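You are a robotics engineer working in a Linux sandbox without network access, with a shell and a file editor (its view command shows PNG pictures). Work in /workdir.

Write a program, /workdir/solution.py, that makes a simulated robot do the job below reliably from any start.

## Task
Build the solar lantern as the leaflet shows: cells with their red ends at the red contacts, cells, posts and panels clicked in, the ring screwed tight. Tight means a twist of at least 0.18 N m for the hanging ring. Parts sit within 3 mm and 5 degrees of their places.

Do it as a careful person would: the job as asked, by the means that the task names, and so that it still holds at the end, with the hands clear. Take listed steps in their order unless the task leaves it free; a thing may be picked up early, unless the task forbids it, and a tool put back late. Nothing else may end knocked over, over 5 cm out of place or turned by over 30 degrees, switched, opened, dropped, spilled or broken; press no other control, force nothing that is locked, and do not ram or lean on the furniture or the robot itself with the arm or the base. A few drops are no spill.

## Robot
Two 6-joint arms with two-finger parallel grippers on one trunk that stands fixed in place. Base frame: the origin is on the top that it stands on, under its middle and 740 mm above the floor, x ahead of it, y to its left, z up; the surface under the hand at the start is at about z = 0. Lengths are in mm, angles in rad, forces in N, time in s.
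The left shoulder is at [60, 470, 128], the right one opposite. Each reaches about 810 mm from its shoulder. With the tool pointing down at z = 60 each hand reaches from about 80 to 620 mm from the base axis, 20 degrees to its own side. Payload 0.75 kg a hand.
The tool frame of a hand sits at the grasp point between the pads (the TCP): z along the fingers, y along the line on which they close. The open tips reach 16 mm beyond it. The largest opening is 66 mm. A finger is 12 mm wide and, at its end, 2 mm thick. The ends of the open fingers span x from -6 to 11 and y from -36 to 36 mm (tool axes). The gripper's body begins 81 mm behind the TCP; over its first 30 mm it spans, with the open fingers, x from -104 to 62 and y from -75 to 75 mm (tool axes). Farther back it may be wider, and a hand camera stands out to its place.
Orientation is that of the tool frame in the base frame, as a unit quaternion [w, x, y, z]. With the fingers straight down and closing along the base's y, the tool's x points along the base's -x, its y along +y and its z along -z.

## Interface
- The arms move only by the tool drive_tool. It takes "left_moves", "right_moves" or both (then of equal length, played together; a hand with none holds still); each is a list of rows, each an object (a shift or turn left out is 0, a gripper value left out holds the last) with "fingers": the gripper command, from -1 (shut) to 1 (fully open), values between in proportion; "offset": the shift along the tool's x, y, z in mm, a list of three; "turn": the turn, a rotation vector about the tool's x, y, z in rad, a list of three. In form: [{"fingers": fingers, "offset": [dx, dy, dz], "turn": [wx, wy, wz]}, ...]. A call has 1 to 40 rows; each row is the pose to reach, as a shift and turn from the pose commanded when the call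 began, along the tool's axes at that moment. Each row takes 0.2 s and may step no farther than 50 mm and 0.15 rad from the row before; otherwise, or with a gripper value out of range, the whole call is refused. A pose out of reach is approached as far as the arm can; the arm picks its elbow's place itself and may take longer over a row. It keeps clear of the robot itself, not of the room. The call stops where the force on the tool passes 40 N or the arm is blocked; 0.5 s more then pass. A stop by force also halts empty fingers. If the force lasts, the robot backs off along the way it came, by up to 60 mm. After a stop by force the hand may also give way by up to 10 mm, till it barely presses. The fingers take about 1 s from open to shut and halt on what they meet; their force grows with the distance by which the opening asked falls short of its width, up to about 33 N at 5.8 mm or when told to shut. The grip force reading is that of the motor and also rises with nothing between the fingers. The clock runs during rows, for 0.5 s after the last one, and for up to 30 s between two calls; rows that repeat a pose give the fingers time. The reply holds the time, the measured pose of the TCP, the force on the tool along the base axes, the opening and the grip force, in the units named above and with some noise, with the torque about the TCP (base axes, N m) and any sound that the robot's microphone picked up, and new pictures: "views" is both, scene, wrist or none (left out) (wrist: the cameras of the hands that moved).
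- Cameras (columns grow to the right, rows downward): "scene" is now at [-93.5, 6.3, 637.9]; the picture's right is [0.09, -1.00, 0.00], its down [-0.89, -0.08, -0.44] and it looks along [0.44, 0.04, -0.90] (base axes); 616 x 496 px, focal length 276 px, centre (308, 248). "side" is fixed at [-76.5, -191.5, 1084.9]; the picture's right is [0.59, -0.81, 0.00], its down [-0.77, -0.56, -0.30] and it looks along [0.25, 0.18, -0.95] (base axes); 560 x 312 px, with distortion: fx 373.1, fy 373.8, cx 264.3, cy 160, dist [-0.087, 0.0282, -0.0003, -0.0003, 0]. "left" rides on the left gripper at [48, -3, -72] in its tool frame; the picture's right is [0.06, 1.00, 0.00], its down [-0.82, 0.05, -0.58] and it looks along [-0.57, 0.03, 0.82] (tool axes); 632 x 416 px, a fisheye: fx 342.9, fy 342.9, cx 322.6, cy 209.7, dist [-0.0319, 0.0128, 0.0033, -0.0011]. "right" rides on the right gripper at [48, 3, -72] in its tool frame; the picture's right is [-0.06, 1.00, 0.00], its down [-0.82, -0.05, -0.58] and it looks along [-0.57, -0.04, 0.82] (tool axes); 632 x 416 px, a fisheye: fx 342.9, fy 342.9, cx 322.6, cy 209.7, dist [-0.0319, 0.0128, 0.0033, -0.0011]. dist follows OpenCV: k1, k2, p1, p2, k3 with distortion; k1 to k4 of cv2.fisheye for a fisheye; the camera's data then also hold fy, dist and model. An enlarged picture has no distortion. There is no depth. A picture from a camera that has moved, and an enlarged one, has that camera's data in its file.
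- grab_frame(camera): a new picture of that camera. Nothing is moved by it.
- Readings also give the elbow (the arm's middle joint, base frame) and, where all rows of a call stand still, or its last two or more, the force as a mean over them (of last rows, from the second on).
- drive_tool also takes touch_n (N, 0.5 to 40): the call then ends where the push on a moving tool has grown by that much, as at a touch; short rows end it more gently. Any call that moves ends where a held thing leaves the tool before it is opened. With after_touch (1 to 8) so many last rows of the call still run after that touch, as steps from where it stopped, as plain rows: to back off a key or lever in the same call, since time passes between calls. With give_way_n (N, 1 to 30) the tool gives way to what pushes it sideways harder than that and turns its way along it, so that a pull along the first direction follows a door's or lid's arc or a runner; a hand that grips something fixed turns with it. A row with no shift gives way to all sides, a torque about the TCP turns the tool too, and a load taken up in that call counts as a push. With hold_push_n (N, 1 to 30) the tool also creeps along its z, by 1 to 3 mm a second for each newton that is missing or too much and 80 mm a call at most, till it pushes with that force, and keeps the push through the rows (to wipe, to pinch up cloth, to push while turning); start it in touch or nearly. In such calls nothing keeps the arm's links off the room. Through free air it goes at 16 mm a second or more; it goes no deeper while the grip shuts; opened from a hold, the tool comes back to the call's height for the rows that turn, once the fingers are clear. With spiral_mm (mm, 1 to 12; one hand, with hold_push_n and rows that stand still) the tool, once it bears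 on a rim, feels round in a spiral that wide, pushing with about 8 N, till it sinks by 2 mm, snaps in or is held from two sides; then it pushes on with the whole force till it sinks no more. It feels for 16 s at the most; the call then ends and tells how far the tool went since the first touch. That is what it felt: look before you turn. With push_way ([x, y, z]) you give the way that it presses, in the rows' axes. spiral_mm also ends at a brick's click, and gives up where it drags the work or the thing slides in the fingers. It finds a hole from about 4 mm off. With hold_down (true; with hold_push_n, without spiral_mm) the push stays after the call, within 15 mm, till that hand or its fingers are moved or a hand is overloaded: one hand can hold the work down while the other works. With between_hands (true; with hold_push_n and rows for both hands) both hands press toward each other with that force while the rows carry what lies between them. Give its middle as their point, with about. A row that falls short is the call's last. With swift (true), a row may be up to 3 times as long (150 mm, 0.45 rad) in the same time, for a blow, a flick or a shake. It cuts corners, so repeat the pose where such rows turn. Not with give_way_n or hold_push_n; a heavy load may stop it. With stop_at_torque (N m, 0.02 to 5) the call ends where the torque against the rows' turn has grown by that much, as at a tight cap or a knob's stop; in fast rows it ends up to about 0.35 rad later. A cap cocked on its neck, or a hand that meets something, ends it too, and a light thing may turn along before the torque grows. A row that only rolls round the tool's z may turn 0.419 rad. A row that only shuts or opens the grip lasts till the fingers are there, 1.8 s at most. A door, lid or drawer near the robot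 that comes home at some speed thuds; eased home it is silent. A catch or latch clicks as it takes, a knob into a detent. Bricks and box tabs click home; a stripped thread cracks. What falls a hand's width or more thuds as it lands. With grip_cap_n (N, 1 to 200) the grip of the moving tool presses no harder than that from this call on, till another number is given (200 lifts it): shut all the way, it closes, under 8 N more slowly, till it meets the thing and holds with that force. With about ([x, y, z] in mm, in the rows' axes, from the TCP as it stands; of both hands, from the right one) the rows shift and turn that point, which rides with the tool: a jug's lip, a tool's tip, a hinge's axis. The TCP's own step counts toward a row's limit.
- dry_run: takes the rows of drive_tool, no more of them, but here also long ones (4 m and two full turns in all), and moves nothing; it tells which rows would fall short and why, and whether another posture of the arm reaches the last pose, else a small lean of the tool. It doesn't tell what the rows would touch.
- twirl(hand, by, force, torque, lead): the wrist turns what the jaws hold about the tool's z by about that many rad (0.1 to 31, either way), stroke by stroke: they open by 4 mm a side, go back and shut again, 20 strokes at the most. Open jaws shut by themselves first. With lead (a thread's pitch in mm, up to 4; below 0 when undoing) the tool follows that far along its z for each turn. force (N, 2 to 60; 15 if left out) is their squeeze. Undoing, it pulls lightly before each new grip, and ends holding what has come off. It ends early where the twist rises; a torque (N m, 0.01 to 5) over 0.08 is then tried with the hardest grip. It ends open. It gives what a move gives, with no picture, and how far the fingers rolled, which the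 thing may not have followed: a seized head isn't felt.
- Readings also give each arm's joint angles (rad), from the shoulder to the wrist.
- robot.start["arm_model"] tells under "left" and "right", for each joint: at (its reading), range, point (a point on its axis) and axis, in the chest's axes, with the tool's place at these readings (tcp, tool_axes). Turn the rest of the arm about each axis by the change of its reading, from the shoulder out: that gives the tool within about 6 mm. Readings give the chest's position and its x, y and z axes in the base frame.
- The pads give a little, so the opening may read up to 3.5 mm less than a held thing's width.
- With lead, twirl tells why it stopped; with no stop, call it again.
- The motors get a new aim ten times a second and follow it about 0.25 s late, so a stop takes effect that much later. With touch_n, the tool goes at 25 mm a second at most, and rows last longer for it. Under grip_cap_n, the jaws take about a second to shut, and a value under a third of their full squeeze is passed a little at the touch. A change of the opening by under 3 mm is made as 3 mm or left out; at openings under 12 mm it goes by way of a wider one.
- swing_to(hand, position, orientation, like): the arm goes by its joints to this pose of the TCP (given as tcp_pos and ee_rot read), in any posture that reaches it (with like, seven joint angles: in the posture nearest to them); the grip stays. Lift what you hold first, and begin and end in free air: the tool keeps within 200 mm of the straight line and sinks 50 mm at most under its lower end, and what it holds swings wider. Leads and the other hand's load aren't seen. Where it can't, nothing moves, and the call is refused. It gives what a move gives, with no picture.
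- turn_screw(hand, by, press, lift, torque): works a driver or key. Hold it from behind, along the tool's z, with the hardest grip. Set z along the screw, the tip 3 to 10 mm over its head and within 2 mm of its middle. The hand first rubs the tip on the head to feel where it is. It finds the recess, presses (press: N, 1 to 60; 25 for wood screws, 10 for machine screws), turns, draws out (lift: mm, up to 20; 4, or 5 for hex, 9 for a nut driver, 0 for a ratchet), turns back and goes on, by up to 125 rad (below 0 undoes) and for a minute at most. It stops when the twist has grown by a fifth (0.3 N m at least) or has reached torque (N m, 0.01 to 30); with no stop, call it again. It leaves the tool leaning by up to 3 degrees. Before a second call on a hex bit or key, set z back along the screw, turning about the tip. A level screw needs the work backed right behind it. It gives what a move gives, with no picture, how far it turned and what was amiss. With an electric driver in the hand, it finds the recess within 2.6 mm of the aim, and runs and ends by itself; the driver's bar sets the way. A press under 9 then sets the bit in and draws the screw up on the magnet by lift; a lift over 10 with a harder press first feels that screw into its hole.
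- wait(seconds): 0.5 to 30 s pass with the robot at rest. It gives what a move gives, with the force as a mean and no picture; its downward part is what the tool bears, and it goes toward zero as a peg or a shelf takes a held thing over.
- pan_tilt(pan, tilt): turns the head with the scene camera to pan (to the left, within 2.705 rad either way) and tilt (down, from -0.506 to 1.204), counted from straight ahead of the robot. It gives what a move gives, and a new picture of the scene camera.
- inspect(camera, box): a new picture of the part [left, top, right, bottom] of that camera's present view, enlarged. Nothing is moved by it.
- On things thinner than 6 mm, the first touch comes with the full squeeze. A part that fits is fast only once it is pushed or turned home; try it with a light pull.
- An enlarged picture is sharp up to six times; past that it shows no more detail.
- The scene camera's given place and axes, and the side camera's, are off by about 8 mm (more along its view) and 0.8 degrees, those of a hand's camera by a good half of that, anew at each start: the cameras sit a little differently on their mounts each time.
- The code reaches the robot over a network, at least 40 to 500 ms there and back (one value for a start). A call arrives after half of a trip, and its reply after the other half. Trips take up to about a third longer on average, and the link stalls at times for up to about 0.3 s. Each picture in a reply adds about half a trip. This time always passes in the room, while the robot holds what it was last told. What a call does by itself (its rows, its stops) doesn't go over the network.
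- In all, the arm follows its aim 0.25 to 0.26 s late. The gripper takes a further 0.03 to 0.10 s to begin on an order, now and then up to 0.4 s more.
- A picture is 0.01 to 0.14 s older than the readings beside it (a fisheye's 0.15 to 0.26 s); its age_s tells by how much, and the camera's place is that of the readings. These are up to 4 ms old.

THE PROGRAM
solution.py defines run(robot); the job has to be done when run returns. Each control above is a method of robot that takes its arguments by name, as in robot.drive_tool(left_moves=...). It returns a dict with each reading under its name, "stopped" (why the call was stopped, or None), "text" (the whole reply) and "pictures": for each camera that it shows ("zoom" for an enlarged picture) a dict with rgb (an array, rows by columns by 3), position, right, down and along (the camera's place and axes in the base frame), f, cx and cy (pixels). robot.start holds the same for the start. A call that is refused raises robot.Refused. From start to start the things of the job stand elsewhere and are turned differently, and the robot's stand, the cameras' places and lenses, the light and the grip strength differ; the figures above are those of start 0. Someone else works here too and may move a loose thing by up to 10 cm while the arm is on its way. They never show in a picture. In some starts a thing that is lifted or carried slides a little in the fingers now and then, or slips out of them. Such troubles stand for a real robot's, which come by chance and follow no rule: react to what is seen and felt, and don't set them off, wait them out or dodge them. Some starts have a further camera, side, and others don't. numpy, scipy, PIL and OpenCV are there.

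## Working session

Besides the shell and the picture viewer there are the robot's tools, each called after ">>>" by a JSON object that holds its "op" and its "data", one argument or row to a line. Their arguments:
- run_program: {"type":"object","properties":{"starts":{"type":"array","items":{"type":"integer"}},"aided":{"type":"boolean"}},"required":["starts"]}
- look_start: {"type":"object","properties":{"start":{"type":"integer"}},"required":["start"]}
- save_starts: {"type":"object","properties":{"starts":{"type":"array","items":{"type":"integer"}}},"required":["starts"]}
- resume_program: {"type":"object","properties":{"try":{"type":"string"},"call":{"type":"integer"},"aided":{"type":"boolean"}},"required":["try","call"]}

Start 0 reads:
clock: 0.0
left_tcp_pos: [374.2, 184.7, 213.3]
left_ee_rot: [-0.009, 0.002, 1.0, 0.008]
left_force: [-0.8, -0.6, 0.1]
left_torque: [-0.02, -0.03, 0.0]
left_grip_width: 66.0
left_grasp_force: 0.1
left_joint angles: [0.737, 0.239, 0.0, 1.306, 0.0, 1.62, 0.733]
left_elbow: [156.0, 382.8, 404.9]
right_tcp_pos: [394.4, -468.6, 206.2]
right_ee_rot: [-0.01, 0.0, 1.0, 0.0]
right_force: [0.3, 0.1, 0.0]
right_torque: [-0.04, -0.02, 0.0]
right_grip_width: 66.0
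right_grasp_force: 0.1
right_joint angles: [0.005, -0.066, 0.0, 1.721, 0.0, 1.508, 0.005]
right_elbow: [99.9, -470.0, 431.1]
chest position: [0.0, 0.0, 128.1]
chest axes: [[1.0, 0.0, 0.0], [0.0, 1.0, 0.0], [0.0, 0.0, 1.0]]
head pan, tilt: [0.094, 1.112]
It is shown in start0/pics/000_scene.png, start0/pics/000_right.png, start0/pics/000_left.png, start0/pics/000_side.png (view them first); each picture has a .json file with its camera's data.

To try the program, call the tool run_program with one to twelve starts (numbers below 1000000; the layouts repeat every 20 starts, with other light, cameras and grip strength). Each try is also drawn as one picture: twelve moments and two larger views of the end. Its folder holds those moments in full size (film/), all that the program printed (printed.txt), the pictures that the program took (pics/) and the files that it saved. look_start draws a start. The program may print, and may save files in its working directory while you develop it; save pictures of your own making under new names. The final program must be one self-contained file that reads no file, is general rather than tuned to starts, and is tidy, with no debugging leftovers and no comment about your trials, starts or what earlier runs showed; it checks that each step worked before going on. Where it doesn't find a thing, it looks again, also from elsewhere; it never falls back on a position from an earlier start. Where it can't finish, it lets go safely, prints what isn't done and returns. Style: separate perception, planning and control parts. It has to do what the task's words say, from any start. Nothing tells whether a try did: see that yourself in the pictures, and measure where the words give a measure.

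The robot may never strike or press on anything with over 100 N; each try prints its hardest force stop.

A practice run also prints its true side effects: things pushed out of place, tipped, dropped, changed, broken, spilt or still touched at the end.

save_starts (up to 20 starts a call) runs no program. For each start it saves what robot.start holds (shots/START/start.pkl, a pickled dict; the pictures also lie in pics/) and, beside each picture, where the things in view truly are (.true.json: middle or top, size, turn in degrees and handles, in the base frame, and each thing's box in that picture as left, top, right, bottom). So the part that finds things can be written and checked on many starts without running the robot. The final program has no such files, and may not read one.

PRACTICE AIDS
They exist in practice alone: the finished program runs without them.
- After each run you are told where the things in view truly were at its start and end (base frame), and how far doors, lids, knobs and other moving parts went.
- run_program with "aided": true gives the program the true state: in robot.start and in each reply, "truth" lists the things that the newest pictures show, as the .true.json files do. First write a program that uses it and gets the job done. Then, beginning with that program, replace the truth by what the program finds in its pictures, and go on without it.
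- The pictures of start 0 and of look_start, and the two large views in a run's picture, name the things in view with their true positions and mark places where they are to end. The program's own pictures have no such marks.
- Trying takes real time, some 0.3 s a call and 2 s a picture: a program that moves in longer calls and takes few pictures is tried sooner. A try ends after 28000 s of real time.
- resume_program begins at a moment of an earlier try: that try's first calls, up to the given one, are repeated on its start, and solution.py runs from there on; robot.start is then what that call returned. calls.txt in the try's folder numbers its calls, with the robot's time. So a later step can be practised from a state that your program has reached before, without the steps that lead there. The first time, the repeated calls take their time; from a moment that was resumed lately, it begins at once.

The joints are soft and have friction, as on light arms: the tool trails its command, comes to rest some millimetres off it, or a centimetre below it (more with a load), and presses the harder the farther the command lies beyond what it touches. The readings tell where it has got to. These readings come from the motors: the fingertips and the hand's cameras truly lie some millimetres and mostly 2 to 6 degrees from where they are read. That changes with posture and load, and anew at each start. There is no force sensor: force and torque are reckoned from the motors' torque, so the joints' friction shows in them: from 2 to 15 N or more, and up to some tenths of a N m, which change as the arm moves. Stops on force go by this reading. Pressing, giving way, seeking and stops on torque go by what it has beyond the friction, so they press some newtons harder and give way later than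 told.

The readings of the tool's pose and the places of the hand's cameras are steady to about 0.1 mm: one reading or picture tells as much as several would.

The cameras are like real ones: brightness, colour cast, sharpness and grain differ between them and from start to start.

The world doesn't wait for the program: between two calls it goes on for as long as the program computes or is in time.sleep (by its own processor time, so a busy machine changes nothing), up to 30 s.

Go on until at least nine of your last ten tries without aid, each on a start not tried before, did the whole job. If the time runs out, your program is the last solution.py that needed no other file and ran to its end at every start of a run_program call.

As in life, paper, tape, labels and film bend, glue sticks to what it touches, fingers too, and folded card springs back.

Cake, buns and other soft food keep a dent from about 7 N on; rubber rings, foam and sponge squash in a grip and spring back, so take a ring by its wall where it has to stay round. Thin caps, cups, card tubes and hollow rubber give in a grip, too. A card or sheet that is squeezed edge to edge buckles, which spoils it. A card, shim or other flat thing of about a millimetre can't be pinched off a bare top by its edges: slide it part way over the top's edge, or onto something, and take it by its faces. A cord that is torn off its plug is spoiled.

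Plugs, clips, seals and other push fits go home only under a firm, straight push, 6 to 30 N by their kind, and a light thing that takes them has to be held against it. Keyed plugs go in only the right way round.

```bash
cd /workdir; ls -laR . | head -50; cat start0/pics/*.json; nproc; free -g; python3 -c "import sys,cv2,scipy,numpy; print(sys.version,cv2.__version__,scipy.__version__,numpy.__version__)"
```

```text
.:
total 16
drwxr-xr-x  4 agent agent 4096 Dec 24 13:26 .
drwxr-xr-x 22 root  root  4096 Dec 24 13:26 ..
drwxr-xr-x  2 agent agent 4096 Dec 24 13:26 pics
drwxr-xr-x  3 agent agent 4096 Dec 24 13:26 start0

./pics:
total 8
drwxr-xr-x 2 agent agent 4096 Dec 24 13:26 .
drwxr-xr-x 4 agent agent 4096 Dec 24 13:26 ..

./start0:
total 12
drwxr-xr-x 3 agent agent 4096 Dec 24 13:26 .
drwxr-xr-x 4 agent agent 4096 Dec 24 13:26 ..
drwxr-xr-x 2 agent agent 4096 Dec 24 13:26 pics

./start0/pics:
total 1272
drwxr-xr-x 2 agent agent   4096 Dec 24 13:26 .
drwxr-xr-x 3 agent agent   4096 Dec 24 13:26 ..
-rw-r--r-- 1 agent agent    270 Jan  1  1970 000_left.json
-rw-r--r-- 1 agent agent 311904 Jan  1  1970 000_left.png
-rw-r--r-- 1 agent agent    275 Jan  1  1970 000_right.json
-rw-r--r-- 1 agent agent 247719 Jan  1  1970 000_right.png
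-rw-r--r-- 1 agent agent    192 Jan  1  1970 000_scene.json
-rw-r--r-- 1 agent agent 399061 Jan  1  1970 000_scene.png
-rw-r--r-- 1 agent agent    274 Jan  1  1970 000_side.json
-rw-r--r-- 1 agent agent 309829 Jan  1  1970 000_side.png
{"position": [327.2, 180.7, 284.8], "right": [-0.0565, 0.9983, 0.0167], "down": [0.8263, 0.0374, 0.562], "along": [0.5603, 0.0455, -0.827], "f": 342.9, "cx": 322.6, "cy": 209.7, "fy": 342.9, "dist": [-0.0319, 0.0128, 0.0033, -0.0011], "model": "fisheye", "age_s": 0.172}{"position": [349.4, -465.5, 278.7], "right": [0.0597, 0.9982, -0.0022], "down": [0.8282, -0.0483, 0.5583], "along": [0.5572, -0.0351, -0.8296], "f": 342.9, "cx": 322.6, "cy": 209.7, "fy": 342.9, "dist": [-0.0319, 0.0128, 0.0033, -0.0011], "model": "fisheye", "age_s": 0.237}{"position": [-93.5, 6.3, 637.9], "right": [0.094, -0.9956, 0.0], "down": [-0.8928, -0.0843, -0.4424], "along": [0.4405, 0.0416, -0.8968], "f": 275.9, "cx": 308.0, "cy": 248.0, "age_s": 0.053}{"position": [-76.5, -191.5, 1084.9], "right": [0.5873, -0.8093, 0.0], "down": [-0.7713, -0.5597, -0.3031], "along": [0.2453, 0.178, -0.953], "f": 373.1, "cx": 264.3, "cy": 160.0, "fy": 373.8, "dist": [-0.087, 0.0282, -0.0003, -0.0003, 0], "model": "radial", "age_s": 0.035}2
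               total        used        free      shared  buff/cache   available
Mem:               3           0           3           0           0           3
Swap:              0           0           0
3.13.15 (main, Aug  5 2026, 12:25:43) [GCC 15.3.0] 4.12.0 1.16.1 2.3.5
```

View /workdir/start0/pics/000_scene.png

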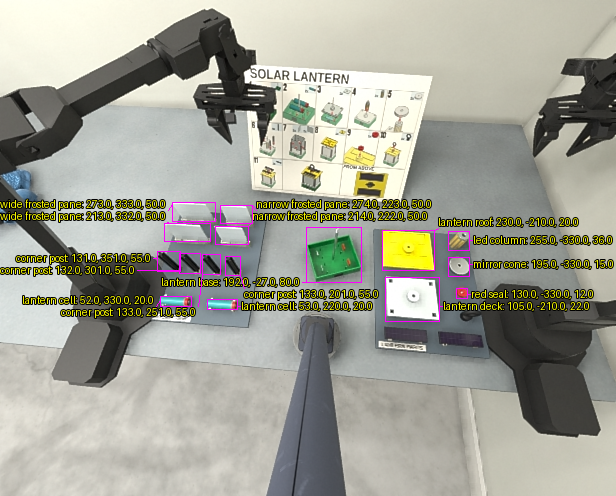

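View /workdir/start0/pics/000_right.png

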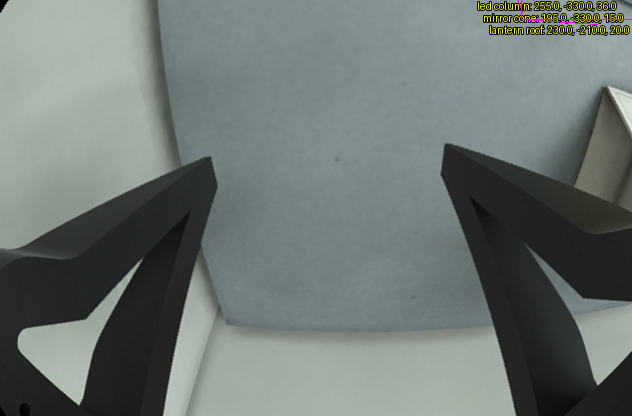

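View /workdir/start0/pics/000_left.png

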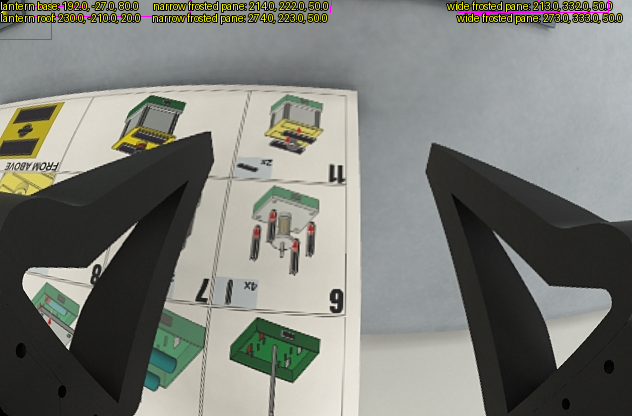

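View /workdir/start0/pics/000_side.png

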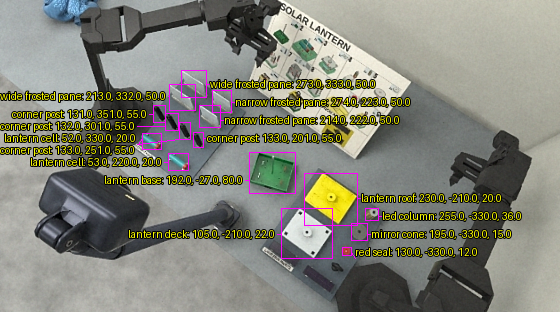

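>>> {"op": "save_starts", "data": {
  "starts": [0,1,2,3,4,5,6,7,8,9,10,11,12,13,14,15,16,17,18,19]
}}

```text
shots/0: start.pkl, pics/000_scene.true.json, pics/000_right.true.json, pics/000_left.true.json, pics/000_side.true.json
shots/1: start.pkl, pics/000_scene.true.json, pics/000_right.true.json, pics/000_left.true.json, pics/000_side.true.json
shots/2: start.pkl, pics/000_scene.true.json, pics/000_right.true.json, pics/000_left.true.json, pics/000_side.true.json
shots/3: start.pkl, pics/000_scene.true.json, pics/000_right.true.json, pics/000_left.true.json, pics/000_side.true.json
shots/4: start.pkl, pics/000_scene.true.json, pics/000_right.true.json, pics/000_left.true.json, pics/000_side.true.json
shots/5: start.pkl, pics/000_scene.true.json, pics/000_right.true.json, pics/000_left.true.json, pics/000_side.true.json
shots/6: start.pkl, pics/000_scene.true.json, pics/000_right.true.json, pics/000_left.true.json, pics/000_side.true.json
shots/7: start.pkl, pics/000_scene.true.json, pics/000_right.true.json, pics/000_left.true.json, pics/000_side.true.json
shots/8: start.pkl, pics/000_scene.true.json, pics/000_right.true.json, pics/000_left.true.json, pics/000_side.true.json
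shots/9: start.pkl, pics/000_scene.true.json, pics/000_right.true.json, pics/000_left.true.json, pics/000_side.true.json
shots/10: start.pkl, pics/000_scene.true.json, pics/000_right.true.json, pics/000_left.true.json, pics/000_side.true.json
shots/11: start.pkl, pics/000_scene.true.json, pics/000_right.true.json, pics/000_left.true.json, pics/000_side.true.json
shots/12: start.pkl, pics/000_scene.true.json, pics/000_right.true.json, pics/000_left.true.json, pics/000_side.true.json
shots/13: start.pkl, pics/000_scene.true.json, pics/000_right.true.json, pics/000_left.true.json, pics/000_side.true.json
shots/14: start.pkl, pics/000_scene.true.json, pics/000_right.true.json, pics/000_left.true.json, pics/000_side.true.json
shots/15: start.pkl, pics/000_scene.true.json, pics/000_right.true.json, pics/000_left.true.json, pics/000_side.true.json
shots/16: start.pkl, pics/000_scene.true.json, pics/000_right.true.json, pics/000_left.true.json, pics/000_side.true.json
shots/17: start.pkl, pics/000_scene.true.json, pics/000_right.true.json, pics/000_left.true.json, pics/000_side.true.json
shots/18: start.pkl, pics/000_scene.true.json, pics/000_right.true.json, pics/000_left.true.json, pics/000_side.true.json
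shots/19: start.pkl, pics/000_scene.true.json, pics/000_right.true.json, pics/000_left.true.json, pics/000_side.true.json
```

```bash
cd /workdir; ls -R shots | head -30; cat shots/0/pics/000_scene.true.json
```

```text
shots:
0
1
10
11
12
13
14
15
16
17
18
19
2
3
4
5
6
7
8
9

shots/0:
pics
start.pkl

shots/0/pics:
000_left.json
000_left.png
000_left.true.json
{"time_s": 0.0, "things": [{"name": "lantern base", "centre": [192.0, -27.0, 80.0], "size": [112.0, 94.0, 161.0], "yaw": -71.0, "tilt": 0, "foot_top_z": [0.0, 161.0], "box": [306, 227, 361, 282]}, {"name": "lantern deck", "centre": [105.0, -210.0, 22.0], "size": [112.0, 92.0, 28.0], "yaw": -90.0, "tilt": 0, "foot_top_z": [8.0, 36.0], "box": [385, 277, 439, 321]}, {"name": "led column", "centre": [255.0, -330.0, 36.0], "size": [24.0, 23.0, 56.0], "yaw": -90.0, "tilt": 0, "foot_top_z": [8.0, 64.0], "box": [448, 231, 469, 250]}, {"name": "mirror cone", "centre": [195.0, -330.0, 15.0], "size": [47.0, 45.0, 14.0], "yaw": -90.0, "tilt": 0, "foot_top_z": [8.0, 22.0], "box": [448, 257, 469, 276]}, {"name": "wide frosted pane", "centre": [213.0, 332.0, 50.0], "size": [85.0, 3.0, 83.0], "yaw": -89.0, "tilt": 2, "foot_top_z": [8.0, 91.0], "box": [164, 223, 210, 241]}, {"name": "narrow frosted pane", "centre": [214.0, 222.0, 50.0], "size": [65.0, 3.0, 83.0], "yaw": -89.0, "tilt": 2, "foot_top_z": [8.0, 91.0], "box": [215, 226, 248, 244]}, {"name": "wide frosted pane", "centre": [273.0, 333.0, 50.0], "size": [85.0, 3.0, 83.0], "yaw": -89.0, "tilt": 2, "foot_top_z": [8.0, 91.0], "box": [172, 202, 215, 221]}, {"name": "narrow frosted pane", "centre": [274.0, 223.0, 50.0], "size": [65.0, 3.0, 83.0], "yaw": -89.0, "tilt": 2, "foot_top_z": [8.0, 91.0], "box": [220, 205, 252, 223]}, {"name": "lantern roof", "centre": [230.0, -210.0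, 20.0], "size": [120.0, 100.0, 23.0], "yaw": -90.0, "tilt": 0, "foot_top_z": [8.0, 31.0], "box": [382, 230, 434, 270]}, {"name": "red seal", "centre": [130.0, -330.0, 12.0], "size": [22.0, 21.0, 8.0], "yaw": -90.0, "tilt": 0, "foot_top_z": [8.0, 16.0], "box": [456, 288, 467, 298]}, {"name": "lantern cell", "centre": [52.0, 330.0, 20.0], "size": [65.0, 18.0, 18.0], "yaw": -89.0, "tilt": 0, "foot_top_z": [11.0, 29.0], "box": [160, 296, 191, 306]}, {"name": "lantern cell", "centre": [53.0, 220.0, 20.0], "size": [65.0, 18.0, 18.0], "yaw": -89.0, "tilt": 0, "foot_top_z": [11.0, 29.0], "box": [207, 299, 237, 309]}, {"name": "corner post", "centre": [131.0, 351.0, 55.0], "size": [12.0, 12.0, 93.0], "yaw": -89.0, "tilt": 0, "foot_top_z": [9.0, 102.0], "box": [157, 251, 180, 271]}, {"name": "corner post", "centre": [132.0, 301.0, 55.0], "size": [12.0, 12.0, 93.0], "yaw": -89.0, "tilt": 0, "foot_top_z": [9.0, 102.0], "box": [179, 253, 200, 273]}, {"name": "corner post", "centre": [133.0, 251.0, 55.0], "size": [12.0, 12.0, 93.0], "yaw": -89.0, "tilt": 0, "foot_top_z": [9.0, 102.0], "box": [202, 254, 220, 274]}, {"name": "corner post", "centre": [133.0, 201.0, 55.0], "size": [12.0, 12.0, 93.0], "yaw": -89.0, "tilt": 0, "foot_top_z": [9.0, 102.0], "box": [225, 256, 240, 275]}]}
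```

```bash
cd /workdir; cat > /tmp/a.py <<'E'
import pickle, json, numpy as np
s=pickle.load(open('shots/0/start.pkl','rb'))
for k,v in s.items():
    if k=='pictures':
        for c,p in v.items(): print(c,{a:(b.shape if hasattr(b,'shape') else b) for a,b in p.items()})
    else: print(k,':',v)
for i in range(20):
    s=pickle.load(open(f'shots/{i}/start.pkl','rb'))
    t=json.load(open(f'shots/{i}/pics/000_scene.true.json'))['things']
    print(i, s['left_tcp_pos'], s['right_tcp_pos'], s['pictures']['scene']['position'], s['pictures']['scene']['f'], list(s['pictures']))
    print('   ', '; '.join(f"{x['name'].split()[-1]} {x['centre'][0]:.0f},{x['centre'][1]:.0f},{x['yaw']:.0f}" for x in t))
E
python3 /tmp/a.py
```

```text
stopped : None
text : clock: 0.0
left_tcp_pos: [374.2, 184.7, 213.3]
left_ee_rot: [-0.009, 0.002, 1.0, 0.008]
left_force: [-0.8, -0.6, 0.1]
left_torque: [-0.02, -0.03, 0.0]
left_grip_width: 66.0
left_grasp_force: 0.1
left_joint angles: [0.737, 0.239, 0.0, 1.306, 0.0, 1.62, 0.733]
left_elbow: [156.0, 382.8, 404.9]
right_tcp_pos: [394.4, -468.6, 206.2]
right_ee_rot: [-0.01, 0.0, 1.0, 0.0]
right_force: [0.3, 0.1, 0.0]
right_torque: [-0.04, -0.02, 0.0]
right_grip_width: 66.0
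right_grasp_force: 0.1
right_joint angles: [0.005, -0.066, 0.0, 1.721, 0.0, 1.508, 0.005]
right_elbow: [99.9, -470.0, 431.1]
chest position: [0.0, 0.0, 128.1]
chest axes: [[1.0, 0.0, 0.0], [0.0, 1.0, 0.0], [0.0, 0.0, 1.0]]
head pan, tilt: [0.094, 1.112]
clock : 0.0
left_tcp_pos : [374.2, 184.7, 213.3]
left_ee_rot : [-0.009, 0.002, 1.0, 0.008]
left_force : [-0.8, -0.6, 0.1]
left_torque : [-0.02, -0.03, 0.0]
left_grip_width : 66.0
left_grasp_force : 0.1
left_joint angles : [0.737, 0.239, 0.0, 1.306, 0.0, 1.62, 0.733]
left_elbow : [156.0, 382.8, 404.9]
right_tcp_pos : [394.4, -468.6, 206.2]
right_ee_rot : [-0.01, 0.0, 1.0, 0.0]
right_force : [0.3, 0.1, 0.0]
right_torque : [-0.04, -0.02, 0.0]
right_grip_width : 66.0
right_grasp_force : 0.1
right_joint angles : [0.005, -0.066, 0.0, 1.721, 0.0, 1.508, 0.005]
right_elbow : [99.9, -470.0, 431.1]
chest position : [0.0, 0.0, 128.1]
chest axes : [[1.0, 0.0, 0.0], [0.0, 1.0, 0.0], [0.0, 0.0, 1.0]]
head pan, tilt : [0.094, 1.112]
scene {'position': (3,), 'right': (3,), 'down': (3,), 'along': (3,), 'f': 275.9, 'cx': 308.0, 'cy': 248.0, 'age_s': 0.053, 'rgb': (496, 616, 3)}
right {'position': (3,), 'right': (3,), 'down': (3,), 'along': (3,), 'f': 342.9, 'cx': 322.6, 'cy': 209.7, 'fy': 342.9, 'dist': (4,), 'model': 'fisheye', 'age_s': 0.237, 'rgb': (416, 632, 3)}
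left {'position': (3,), 'right': (3,), 'down': (3,), 'along': (3,), 'f': 342.9, 'cx': 322.6, 'cy': 209.7, 'fy': 342.9, 'dist': (4,), 'model': 'fisheye', 'age_s': 0.172, 'rgb': (416, 632, 3)}
side {'position': (3,), 'right': (3,), 'down': (3,), 'along': (3,), 'f': 373.1, 'cx': 264.3, 'cy': 160.0, 'fy': 373.8, 'dist': (5,), 'model': 'radial', 'age_s': 0.035, 'rgb': (312, 560, 3)}
arm_model : {'left': {'at': [0.73723, 0.23963, 0.0, 1.30568, 0.00035, 1.61984, 0.73321], 'range': [[-3.05433, 3.05433], [-1.81514, 1.22173], [0.0, 0.0], [0.03491, 3.10669], [-3.05433, 3.05433], [-1.8326, 2.19911], [-3.05433, 3.05433]], 'point': [[60.0, 470.0, -48.0], [60.0, 470.0, 0.0], [60.0, 470.0, 0.0], [155.5, 383.3, 277.3], [303.5, 248.8, 282.5], [377.5, 181.6, 285.0], [375.7, 183.3, 180.3]], 'axis': [[0.0, 0.0, -1.0], [0.6723, 0.7403, 0.0], [0.0, 0.0, 0.0], [0.6723, 0.7403, 0.0], [-0.7401, 0.6721, -0.0256], [0.6723, 0.7403, -0.0004], [0.0176, -0.0155, 0.9997]], 'slides': [False, False, False, False, False, False, False], 'tcp': [374.1, 184.7, 85.3], 'tool_axes': [[-0.9999, 0.0032, 0.0169], [0.0035, 0.9999, 0.0155], [-0.0168, 0.0155, -0.9997]]}, 'right': {'at': [0.00541, -0.06562, 0.0, 1.72142, -0.0007, 1.50727, 0.00471], 'range': [[-3.05433, 3.05433], [-1.81514, 1.22173], [0.0, 0.0], [0.03491, 3.10669], [-3.05433, 3.05433], [-1.8326, 2.19911], [-3.05433, 3.05433]], 'point': [[60.0, -470.0, -48.0], [60.0, -470.0, 0.0], [60.0, -470.0, 0.0], [99.8, -469.8, 303.3], [299.0, -468.7, 286.3], [398.7, -468.2, 277.8], [396.4, -468.3, 173.1]], 'axis': [[0.0, 0.0, 1.0], [-0.0054, 1.0, 0.0], [0.0, 0.0, 0.0], [-0.0054, 1.0, 0.0], [0.9964, 0.0053, -0.0849], [-0.0054, 1.0, -0.0007], [-0.0214, -0.0009, -0.9998]], 'slides': [False, False, False, False, False, False, False], 'tcp': [394.5, -468.4, 78.1], 'tool_axes':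 [[-0.9998, 0.0001, 0.0206], [0.0001, 1.0, -0.0009], [-0.0206, -0.0009, -0.9998]]}}
0 [374.2, 184.7, 213.3] [394.4, -468.6, 206.2] [-93.5   6.3 637.9] 275.9 ['scene', 'right', 'left', 'side']
    base 192,-27,-71; deck 105,-210,-90; column 255,-330,-90; cone 195,-330,-90; pane 213,332,-89; pane 214,222,-89; pane 273,333,-89; pane 274,223,-89; roof 230,-210,-90; seal 130,-330,-90; cell 52,330,-89; cell 53,220,-89; post 131,351,-89; post 132,301,-89; post 133,251,-89; post 133,201,-89
1 [317.8, 155.0, 266.6] [395.8, -470.0, 259.9] [-100.4   -3.2  632.4] 262.2 ['scene', 'right', 'left', 'side']
    base 227,-4,-77; deck 105,-210,-90; column 255,-330,-90; cone 195,-330,-90; pane 201,335,-88; pane 205,225,-88; pane 261,337,-88; pane 265,227,-88; roof 230,-210,-90; seal 130,-330,-90; cell 39,328,-88; cell 44,218,-88; post 118,351,-88; post 120,301,-88; post 122,251,-88; post 124,202,-88
2 [355.8, 217.9, 214.6] [395.3, -468.5, 207.3] [-93.7   1.6 637.5] 312.8 ['scene', 'right', 'left', 'side']
    base 216,5,-110; deck 105,-210,-90; column 255,-330,-90; cone 195,-330,-90; pane 194,336,-90; pane 195,226,-90; pane 254,337,-90; pane 255,227,-90; roof 230,-210,-90; seal 130,-330,-90; cell 33,335,-90; cell 34,225,-90; post 113,356,-90; post 113,306,-90; post 114,256,-90; post 114,206,-90
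3 [290.9, 202.4, 306.9] [394.4, -469.0, 202.0] [-87.1  -8.1 643.8] 233.7 ['scene', 'right', 'left', 'side']
    base 207,27,-92; deck 105,-210,-90; column 255,-330,-90; cone 195,-330,-90; pane 208,331,-91; pane 207,221,-91; pane 268,330,-91; pane 267,220,-91; roof 230,-210,-90; seal 130,-330,-90; cell 47,333,-91; cell 45,223,-91; post 127,352,-91; post 126,302,-91; post 126,252,-91; post 125,202,-91
4 [395.6, 261.4, 214.3] [394.8, -468.5, 207.6] [-1.002e+02 -2.000e-01  6.324e+02] 295.5 ['scene', 'right', 'left', 'side']
    base 201,-4,-90; deck 105,-210,-90; column 255,-330,-90; cone 195,-330,-90; pane 211,337,-88; pane 214,227,-88; pane 271,339,-88; pane 274,229,-88; roof 230,-210,-90; seal 130,-330,-90; cell 49,332,-88; cell 53,222,-88; post 129,355,-88; post 130,305,-88; post 132,255,-88; post 133,205,-88
5 [367.9, 282.7, 244.9] [395.0, -470.3, 238.3] [-100.5    5.6  632.4] 280.9 ['scene', 'right', 'left', 'side']
    base 196,21,-101; deck 105,-210,-90; column 255,-330,-90; cone 195,-330,-90; pane 220,337,-91; pane 218,227,-91; pane 280,336,-91; pane 278,226,-91; roof 230,-210,-90; seal 130,-330,-90; cell 58,341,-91; cell 56,231,-91; post 139,359,-91; post 138,309,-91; post 137,259,-91; post 136,209,-91
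6 [345.2, 235.6, 214.5] [395.0, -468.8, 208.6] [-91.1   1.2 639.7] 300.4 ['scene', 'right', 'left', 'side']
    base 217,59,-81; deck 105,-210,-90; column 255,-330,-90; cone 195,-330,-90; pane 204,338,-90; pane 203,228,-90; pane 264,338,-90; pane 263,228,-90; roof 230,-210,-90; seal 130,-330,-90; cell 42,338,-90; cell 42,228,-90; post 122,358,-90; post 122,308,-90; post 122,258,-90; post 122,208,-90
7 [312.2, 165.4, 254.3] [395.5, -470.4, 244.2] [-100.6    5.5  632.4] 283.3 ['scene', 'right', 'left', 'side']
    base 212,-13,-73; deck 105,-210,-90; column 255,-330,-90; cone 195,-330,-90; pane 206,340,-88; pane 211,230,-88; pane 266,343,-88; pane 270,233,-88; roof 230,-210,-90; seal 130,-330,-90; cell 45,333,-88; cell 49,223,-88; post 124,357,-88; post 126,307,-88; post 128,257,-88; post 130,207,-88
8 [376.2, 241.0, 214.8] [394.6, -468.8, 208.5] [-100.3    1.3  632.5] 308.9 ['scene', 'right', 'left', 'side']
    base 219,30,-106; deck 105,-210,-90; column 255,-330,-90; cone 195,-330,-90; pane 225,343,-89; pane 227,233,-89; pane 285,344,-89; pane 287,234,-89; roof 230,-210,-90; seal 130,-330,-90; cell 63,339,-89; cell 66,229,-89; post 143,361,-89; post 144,311,-89; post 145,261,-89; post 146,211,-89
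9 [312.2, 167.5, 266.8] [395.8, -470.4, 260.4] [-91.2   3.5 639.6] 252.2 ['scene', 'right', 'left', 'side']
    base 212,-13,-76; deck 105,-210,-90; column 255,-330,-90; cone 195,-330,-90; pane 211,338,-86; pane 219,228,-86; pane 271,342,-86; pane 279,233,-86; roof 230,-210,-90; seal 130,-330,-90; cell 50,327,-86; cell 58,217,-86; post 129,352,-86; post 132,302,-86; post 136,252,-86; post 139,203,-86
10 [395.0, 311.7, 254.4] [396.0, -471.4, 247.8] [-96.3  -3.  635.4] 281.3 ['scene', 'right', 'left', 'side']
    base 219,53,-53; deck 105,-210,-90; column 255,-330,-90; cone 195,-330,-90; pane 224,339,-90; pane 224,229,-90; pane 284,339,-90; pane 284,229,-90; roof 230,-210,-90; seal 130,-330,-90; cell 62,338,-90; cell 63,228,-90; post 142,358,-90; post 142,308,-90; post 143,258,-90; post 143,208,-90
11 [376.7, 179.5, 213.7] [328.2, -128.0, 213.5] [-100.6    6.2  632.4] 237.4 ['scene', 'right', 'left', 'side']
    base 214,-15,-100; deck 105,-210,-90; column 255,-330,-90; cone 195,-330,-90; pane 223,336,-86; pane 230,226,-86; pane 282,339,-86; pane 289,230,-86; roof 230,-210,-90; seal 130,-330,-90; cell 62,325,-86; cell 69,216,-86; post 140,350,-86; post 143,300,-86; post 146,251,-86; post 150,201,-86
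12 [348.0, 232.1, 251.8] [395.2, -471.5, 242.8] [-92.3   7.  638.9] 237.3 ['scene', 'right', 'left', 'side']
    base 235,43,-105; deck 105,-210,-90; column 255,-330,-90; cone 195,-330,-90; pane 198,338,-89; pane 199,228,-89; pane 258,339,-89; pane 259,229,-89; roof 230,-210,-90; seal 130,-330,-90; cell 36,336,-89; cell 38,226,-89; post 116,357,-89; post 117,307,-89; post 118,257,-89; post 118,207,-89
13 [361.0, 210.5, 214.1] [394.8, -469.6, 208.9] [-100.3   -0.8  632.4] 265.3 ['scene', 'right', 'left', 'side']
    base 201,8,-106; deck 105,-210,-90; column 255,-330,-90; cone 195,-330,-90; pane 208,335,-87; pane 213,225,-87; pane 268,338,-87; pane 273,228,-87; roof 230,-210,-90; seal 130,-330,-90; cell 47,327,-87; cell 52,217,-87; post 126,351,-87; post 128,301,-87; post 131,251,-87; post 133,201,-87
14 [371.2, 191.4, 213.6] [394.6, -468.5, 210.1] [-100.4    2.9  632.4] 257.1 ['scene', 'right', 'left', 'side']
    base 211,7,-71; deck 105,-210,-90; column 255,-330,-90; cone 195,-330,-90; pane 196,340,-89; pane 197,230,-89; pane 256,341,-89; pane 257,231,-89; roof 230,-210,-90; seal 130,-330,-90; cell 34,338,-89; cell 36,228,-89; post 114,359,-89; post 115,309,-89; post 115,259,-89; post 116,209,-89
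15 [280.4, 216.8, 305.3] [394.7, -471.2, 201.9] [-1.003e+02 -1.000e-01  6.324e+02] 303.7 ['scene', 'right', 'left', 'side']
    base 192,44,-107; deck 105,-210,-90; column 255,-330,-90; cone 195,-330,-90; pane 205,338,-91; pane 203,228,-91; pane 265,336,-91; pane 263,226,-91; roof 230,-210,-90; seal 130,-330,-90; cell 44,342,-91; cell 41,232,-91; post 125,360,-91; post 123,310,-91; post 122,260,-91; post 121,210,-91
16 [314.0, 163.3, 272.3] [395.8, -469.8, 265.9] [-87.2   5.2 643.6] 282.2 ['scene', 'right', 'left', 'side']
    base 233,6,-106; deck 105,-210,-90; column 255,-330,-90; cone 195,-330,-90; pane 200,332,-89; pane 201,222,-89; pane 260,333,-89; pane 261,223,-89; roof 230,-210,-90; seal 130,-330,-90; cell 39,330,-89; cell 40,220,-89; post 119,351,-89; post 119,301,-89; post 120,251,-89; post 120,201,-89
17 [354.0, 221.5, 214.5] [394.6, -468.6, 208.4] [-94.    4.3 637.3] 286.7 ['scene', 'right', 'left', 'side']
    base 205,-22,-93; deck 105,-210,-90; column 255,-330,-90; cone 195,-330,-90; pane 201,339,-86; pane 208,229,-86; pane 261,343,-86; pane 268,233,-86; roof 230,-210,-90; seal 130,-330,-90; cell 40,328,-86; cell 47,218,-86; post 118,353,-86; post 122,303,-86; post 125,254,-86; post 129,204,-86
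18 [361.2, 209.9, 214.3] [394.5, -471.3, 208.5] [-1.003e+02  5.000e-01  6.324e+02] 263.9 ['scene', 'right', 'left', 'side']
    base 218,17,-72; deck 105,-210,-90; column 255,-330,-90; cone 195,-330,-90; pane 203,337,-92; pane 199,227,-92; pane 263,335,-92; pane 259,225,-92; roof 230,-210,-90; seal 130,-330,-90; cell 42,343,-92; cell 38,233,-92; post 123,360,-92; post 121,310,-92; post 119,260,-92; post 117,210,-92
19 [281.0, 216.0, 302.3] [394.7, -470.6, 202.0] [-98.9   1.9 633.4] 283.3 ['scene', 'right', 'left', 'side']
    base 215,23,-89; deck 105,-210,-90; column 255,-330,-90; cone 195,-330,-90; pane 209,334,-88; pane 213,224,-88; pane 269,336,-88; pane 272,226,-88; roof 230,-210,-90; seal 130,-330,-90; cell 48,329,-88; cell 51,219,-88; post 127,352,-88; post 129,302,-88; post 130,252,-88; post 132,202,-88
```

```bash
cd /workdir; mkdir -p v; python3 -c "
from PIL import Image
for k in range(2):
    W=Image.new('RGB',(616*3,496*3))
    for i in range(9):
        W.paste(Image.open(f'shots/{k*9+i+1}/pics/000_scene.png'),(616*(i%3),496*(i//3)))
    W.save(f'v/all{k}.png')
"
```

```text
(no output)
```

View /workdir/v/all0.png

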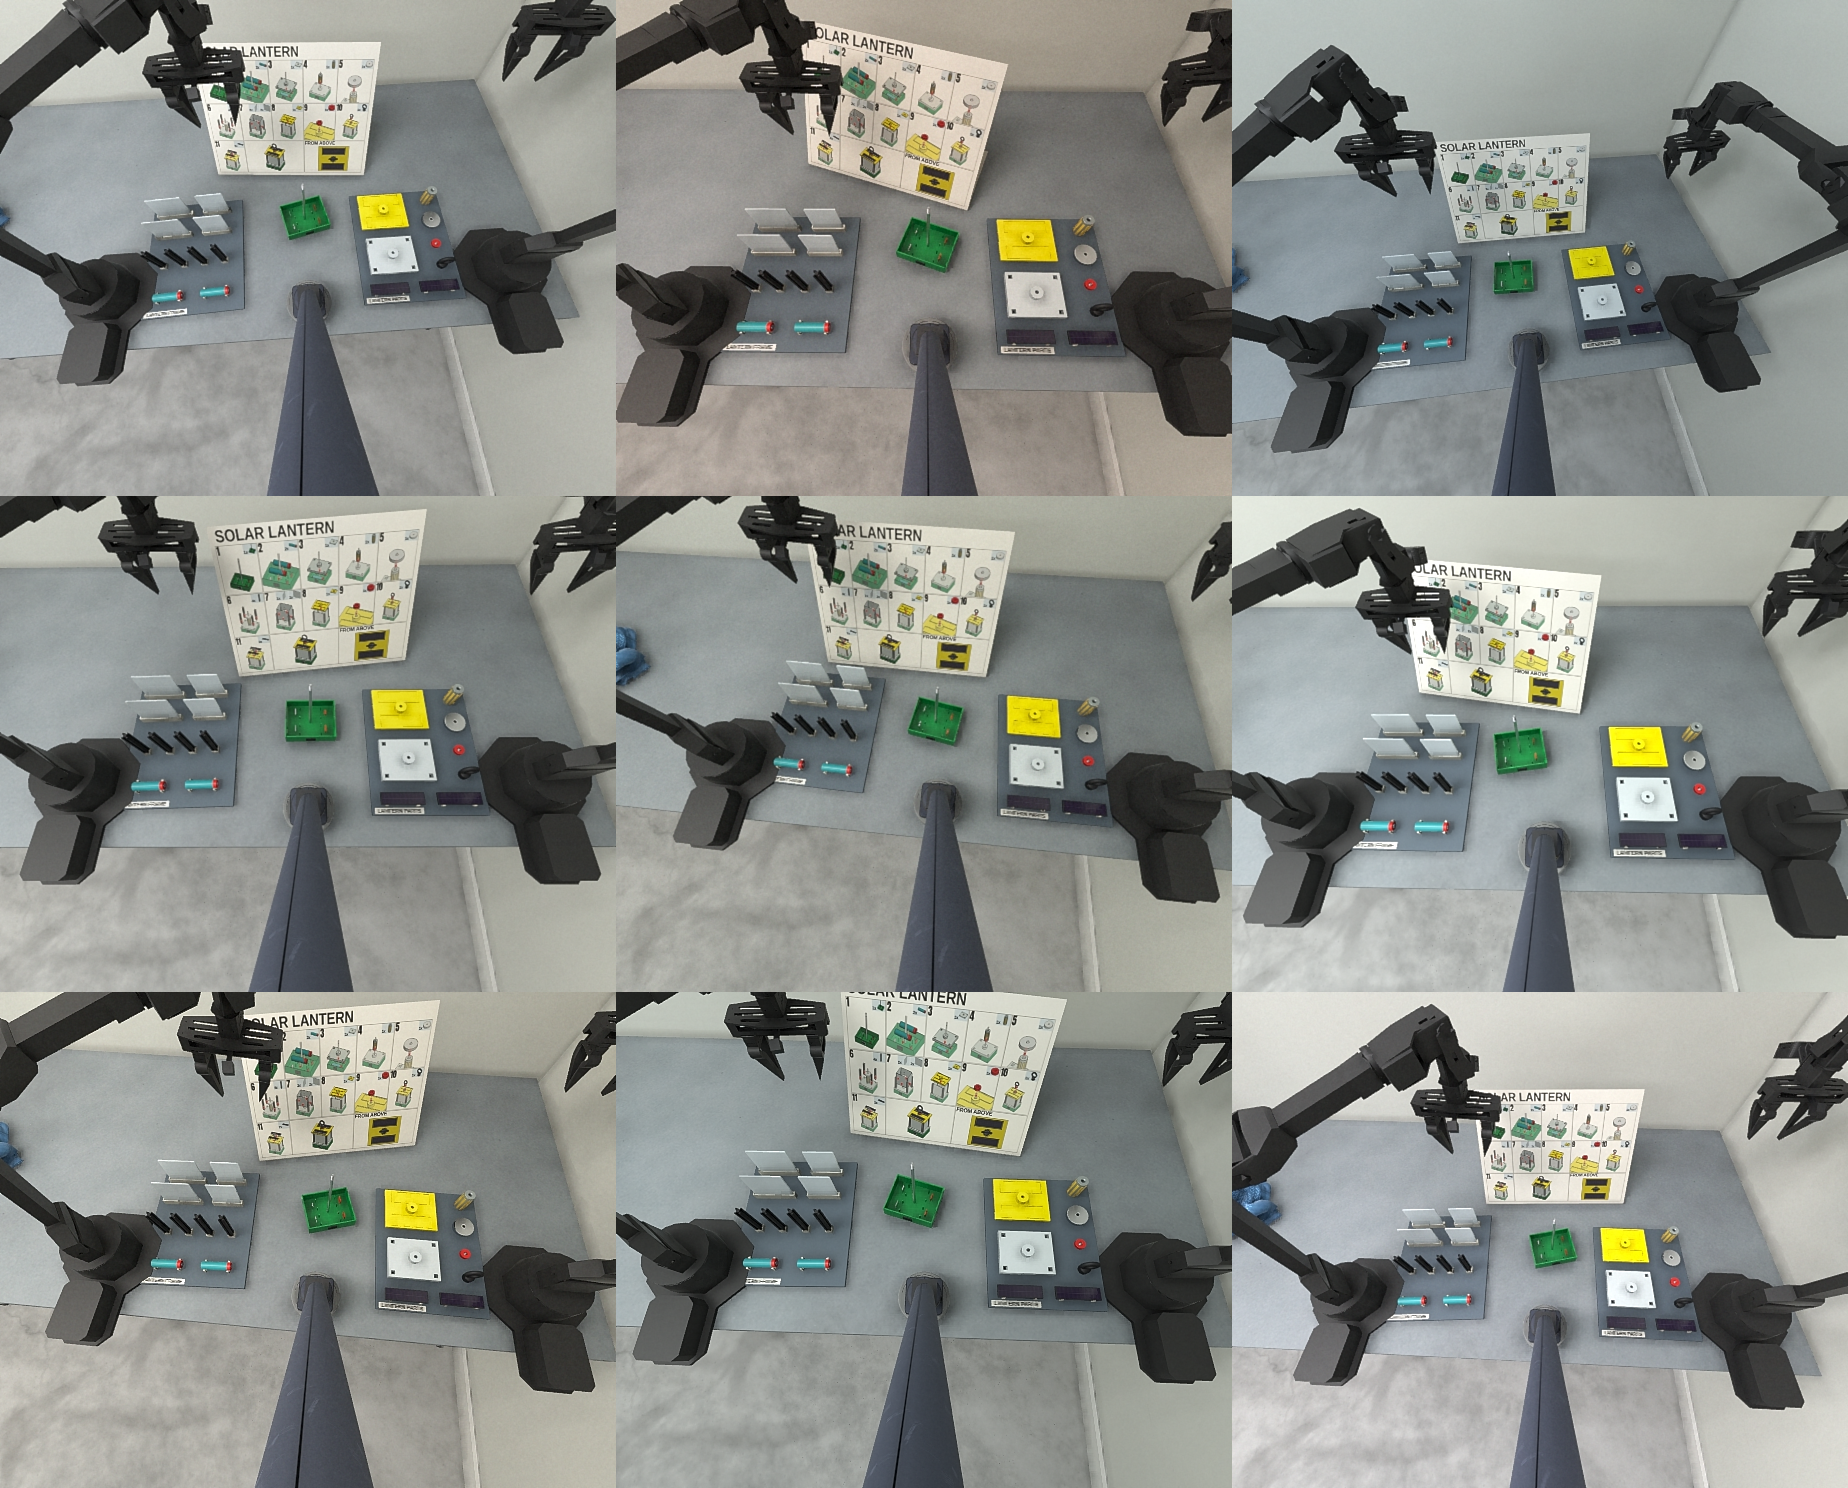

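```bash
cd /workdir; cat > solution.py <<'E'
import numpy as np
from PIL import Image
def run(robot):
    def z(name, box):
        r=robot.inspect(camera='scene', box=box)
        p=r['pictures']['zoom']
        print(name,p['rgb'].shape,{k:v for k,v in p.items() if k!='rgb'})
        Image.fromarray(p['rgb']).save(name+'.png')
    z('l1',[205,40,325,135]); z('l2',[310,35,430,130]); z('l3',[215,100,335,190]); z('l4',[310,95,430,185])
    z('base',[270,175,350,255]); z('r1',[355,180,475,270]); z('r2',[360,235,490,325]); z('lt1',[115,170,245,265]); z('lt2',[115,230,245,320])
    print(robot.start['text'])
    print([m for m in dir(robot) if not m.startswith('_')])
E
```

```text
(no output)
```

>>> {"op": "run_program", "data": {
  "starts": [4]
}}

```text
start 4: the program ran to its end; ended at 5 s after 9 calls; force stops 0; side effects: none; picture: runs/002_start4/film.png
truly, at the start (base frame, mm): lantern base middle [201.0, -4.0, 80.0], turned -90.0 degrees; lantern deck middle [105.0, -210.0, 22.0], turned -90.0 degrees; led column middle [255.0, -330.0, 36.0], turned -90.0 degrees; mirror cone middle [195.0, -330.0, 15.0], turned -90.0 degrees; wide frosted pane middle [211.0, 337.0, 50.0], turned -88.0 degrees; narrow frosted pane middle [214.0, 227.0, 50.0], turned -88.0 degrees; wide frosted pane middle [271.0, 339.0, 50.0], turned -88.0 degrees; narrow frosted pane middle [274.0, 229.0, 50.0], turned -88.0 degrees; lantern roof middle [230.0, -210.0, 20.0], turned -90.0 degrees; red seal middle [130.0, -330.0, 12.0], turned -90.0 degrees; lantern cell middle [49.0, 332.0, 20.0], turned -88.0 degrees; lantern cell middle [53.0, 222.0, 20.0], turned -88.0 degrees; corner post middle [129.0, 355.0, 55.0], turned -88.0 degrees; corner post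 middle [130.0, 305.0, 55.0], turned -88.0 degrees; corner post middle [132.0, 255.0, 55.0], turned -88.0 degrees; corner post middle [133.0, 205.0, 55.0], turned -88.0 degrees
truly, at the end (base frame, mm): lantern base middle [201.0, -4.0, 80.0], turned -90.0 degrees; lantern deck middle [105.0, -210.0, 22.0], turned -90.0 degrees; led column middle [255.0, -330.0, 36.0], turned -90.0 degrees; mirror cone middle [195.0, -330.0, 15.0], turned -90.0 degrees; wide frosted pane middle [211.0, 337.0, 50.0], turned -88.0 degrees; narrow frosted pane middle [214.0, 227.0, 50.0], turned -88.0 degrees; wide frosted pane middle [271.0, 339.0, 50.0], turned -88.0 degrees; narrow frosted pane middle [274.0, 229.0, 50.0], turned -88.0 degrees; lantern roof middle [230.0, -210.0, 20.0], turned -90.0 degrees; red seal middle [130.0, -330.0, 12.0], turned -90.0 degrees; lantern cell middle [49.0, 332.0, 20.0], turned -88.0 degrees; lantern cell middle [53.0, 222.0, 20.0], turned -88.0 degrees; corner post middle [129.0, 355.0, 55.0], turned -88.0 degrees; corner post middle [130.0, 305.0, 55.0], turned -88.0 degrees; corner post middle [132.0, 255.0, 55.0], turned -88.0 degrees; corner post middle [133.0, 205.0, 55.0], turned -88.0 degrees
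-0.0029, -1.    ,  0.    ]), 'down': array([-0.932 ,  0.0027, -0.3624]), 'along': array([ 0.3624, -0.001 , -0.932 ]), 'f': 1516.8, 'cx': 477.4, 'cy': 776.7, 'age_s': 0.032}
l4 (496, 616, 3) {'position': array([-1.002e+02, -2.000e-01,  6.324e+02]), 'right': array([-0.0029, -1.    ,  0.    ]), 'down': array([-0.932 ,  0.0027, -0.3624]), 'along': array([ 0.3624, -0.001 , -0.932 ]), 'f': 1516.8, 'cx': -10.3, 'cy': 802.4, 'age_s': 0.02}
base (496, 616, 3) {'position': array([-1.002e+02, -2.000e-01,  6.324e+02]), 'right': array([-0.0029, -1.    ,  0.    ]), 'down': array([-0.932 ,  0.0027, -0.3624]), 'along': array([ 0.3624, -0.001 , -0.932 ]), 'f': 1832.0, 'cx': 295.6, 'cy': 452.6, 'age_s': 0.019}
r1 (496, 616, 3) {'position': array([-1.002e+02, -2.000e-01,  6.324e+02]), 'right': array([-0.0029, -1.    ,  0.    ]), 'down': array([-0.932 ,  0.0027, -0.3624]), 'along': array([ 0.3624, -0.001 , -0.932 ]), 'f': 1516.8, 'cx': -241.3, 'cy': 366.1, 'age_s': 0.027}
r2 (496, 616, 3) {'position': array([-1.002e+02, -2.000e-01,  6.324e+02]), 'right': array([-0.0029, -1.    ,  0.    ]), 'down': array([-0.932 ,  0.0027, -0.3624]), 'along': array([ 0.3624, -0.001 , -0.932 ]), 'f': 1400.2, 'cx': -246.4, 'cy': 96.4, 'age_s': 0.035}
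lt1 (496, 616, 3) {'position': array([-1.002e+02, -2.000e-01,  6.324e+02]), 'right': array([-0.0029, -1.    ,  0.    ]), 'down': array([-0.932 ,  0.0027, -0.3624]), 'along': array([ 0.3624, -0.001 , -0.932 ]), 'f': 1400.2, 'cx': 914.5, 'cy': 392.5, 'age_s': 0.043}
lt2 (496, 616, 3) {'position': array([-1.002e+02, -2.000e-01,  6.324e+02]), 'right': array([-0.0029, -1.    ,  0.    ]), 'down': array([-0.932 ,  0.0027, -0.3624]), 'along': array([ 0.3624, -0.001 , -0.932 ]), 'f': 1400.2, 'cx': 914.5, 'cy': 120.1, 'age_s': 0.038}
clock: 0.0
left_tcp_pos: [395.6, 261.4, 214.3]
left_ee_rot: [-0.009, 0.001, 1.0, 0.006]
left_force: [0.3, -1.1, -0.5]
left_torque: [0.01, 0.0, 0.01]
left_grip_width: 66.0
left_grasp_force: 0.0
left_joint angles: [0.557, 0.134, 0.0, 1.447, 0.0, 1.581, 0.553]
left_elbow: [144.1, 418.1, 417.1]
right_tcp_pos: [394.8, -468.5, 207.6]
right_ee_rot: [-0.01, -0.001, 1.0, -0.001]
right_force: [-0.9, 0.8, 0.0]
right_torque: [-0.02, 0.0, 0.02]
right_grip_width: 66.0
right_grasp_force: 0.1
right_joint angles: [0.005, -0.066, 0.0, 1.717, -0.002, 1.511, 0.003]
right_elbow: [99.9, -469.9, 431.0]
chest position: [-0.2, 0.1, 128.0]
chest axes: [[1.0, 0.0, 0.0], [0.0, 1.0, 0.0], [0.0, 0.0, 1.0]]
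head pan, tilt: [-0.003, 1.201]
['Refused', 'start']
```

```bash
cd /workdir; ls runs/002_start4 runs/002_start4/*; cat > mont.py <<'E'
import sys
from PIL import Image
def mont(files,out,cols=2,scale=1):
    ims=[Image.open(f).convert('RGB') for f in files]
    if scale!=1: ims=[i.resize((int(i.width*scale),int(i.height*scale)),Image.LANCZOS) for i in ims]
    w=max(i.width for i in ims);h=max(i.height for i in ims)
    W=Image.new('RGB',(w*cols,h*((len(ims)+cols-1)//cols)))
    for k,i in enumerate(ims): W.paste(i,(w*(k%cols),h*(k//cols)))
    W.save(out)
if __name__=='__main__':
    mont(sys.argv[4:],sys.argv[1],int(sys.argv[2]),float(sys.argv[3]))
E
d=runs/002_start4; python3 mont.py v/a.png 2 1.3 $d/l1.png $d/l2.png $d/l3.png $d/l4.png; python3 mont.py v/b.png 3 1 $d/base.png $d/r1.png $d/r2.png $d/lt1.png $d/lt2.png
```

```text
runs/002_start4/base.png
runs/002_start4/calls.txt
runs/002_start4/film.png
runs/002_start4/l1.png
runs/002_start4/l2.png
runs/002_start4/l3.png
runs/002_start4/l4.png
runs/002_start4/lt1.png
runs/002_start4/lt2.png
runs/002_start4/printed.txt
runs/002_start4/r1.png
runs/002_start4/r2.png
runs/002_start4/solution.py

runs/002_start4:
base.png
calls.txt
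film
film.png
l1.png
l2.png
l3.png
l4.png
lt1.png
lt2.png
pics
printed.txt
r1.png
r2.png
solution.py

runs/002_start4/film:
00_0s.png
01_0s.png
02_0s.png
03_5s.png
04_5s.png
05_5s.png
06_5s.png
07_5s.png
08_5s.png
09_5s.png
10_5s.png
11_5s.png

runs/002_start4/pics:
000_left.json
000_left.png
000_right.json
000_right.png
000_scene.json
000_scene.png
000_side.json
000_side.png
001_zoom.json
001_zoom.png
002_zoom.json
002_zoom.png
003_zoom.json
003_zoom.png
004_zoom.json
004_zoom.png
005_zoom.json
005_zoom.png
006_zoom.json
006_zoom.png
007_zoom.json
007_zoom.png
008_zoom.json
008_zoom.png
009_zoom.json
009_zoom.png
```

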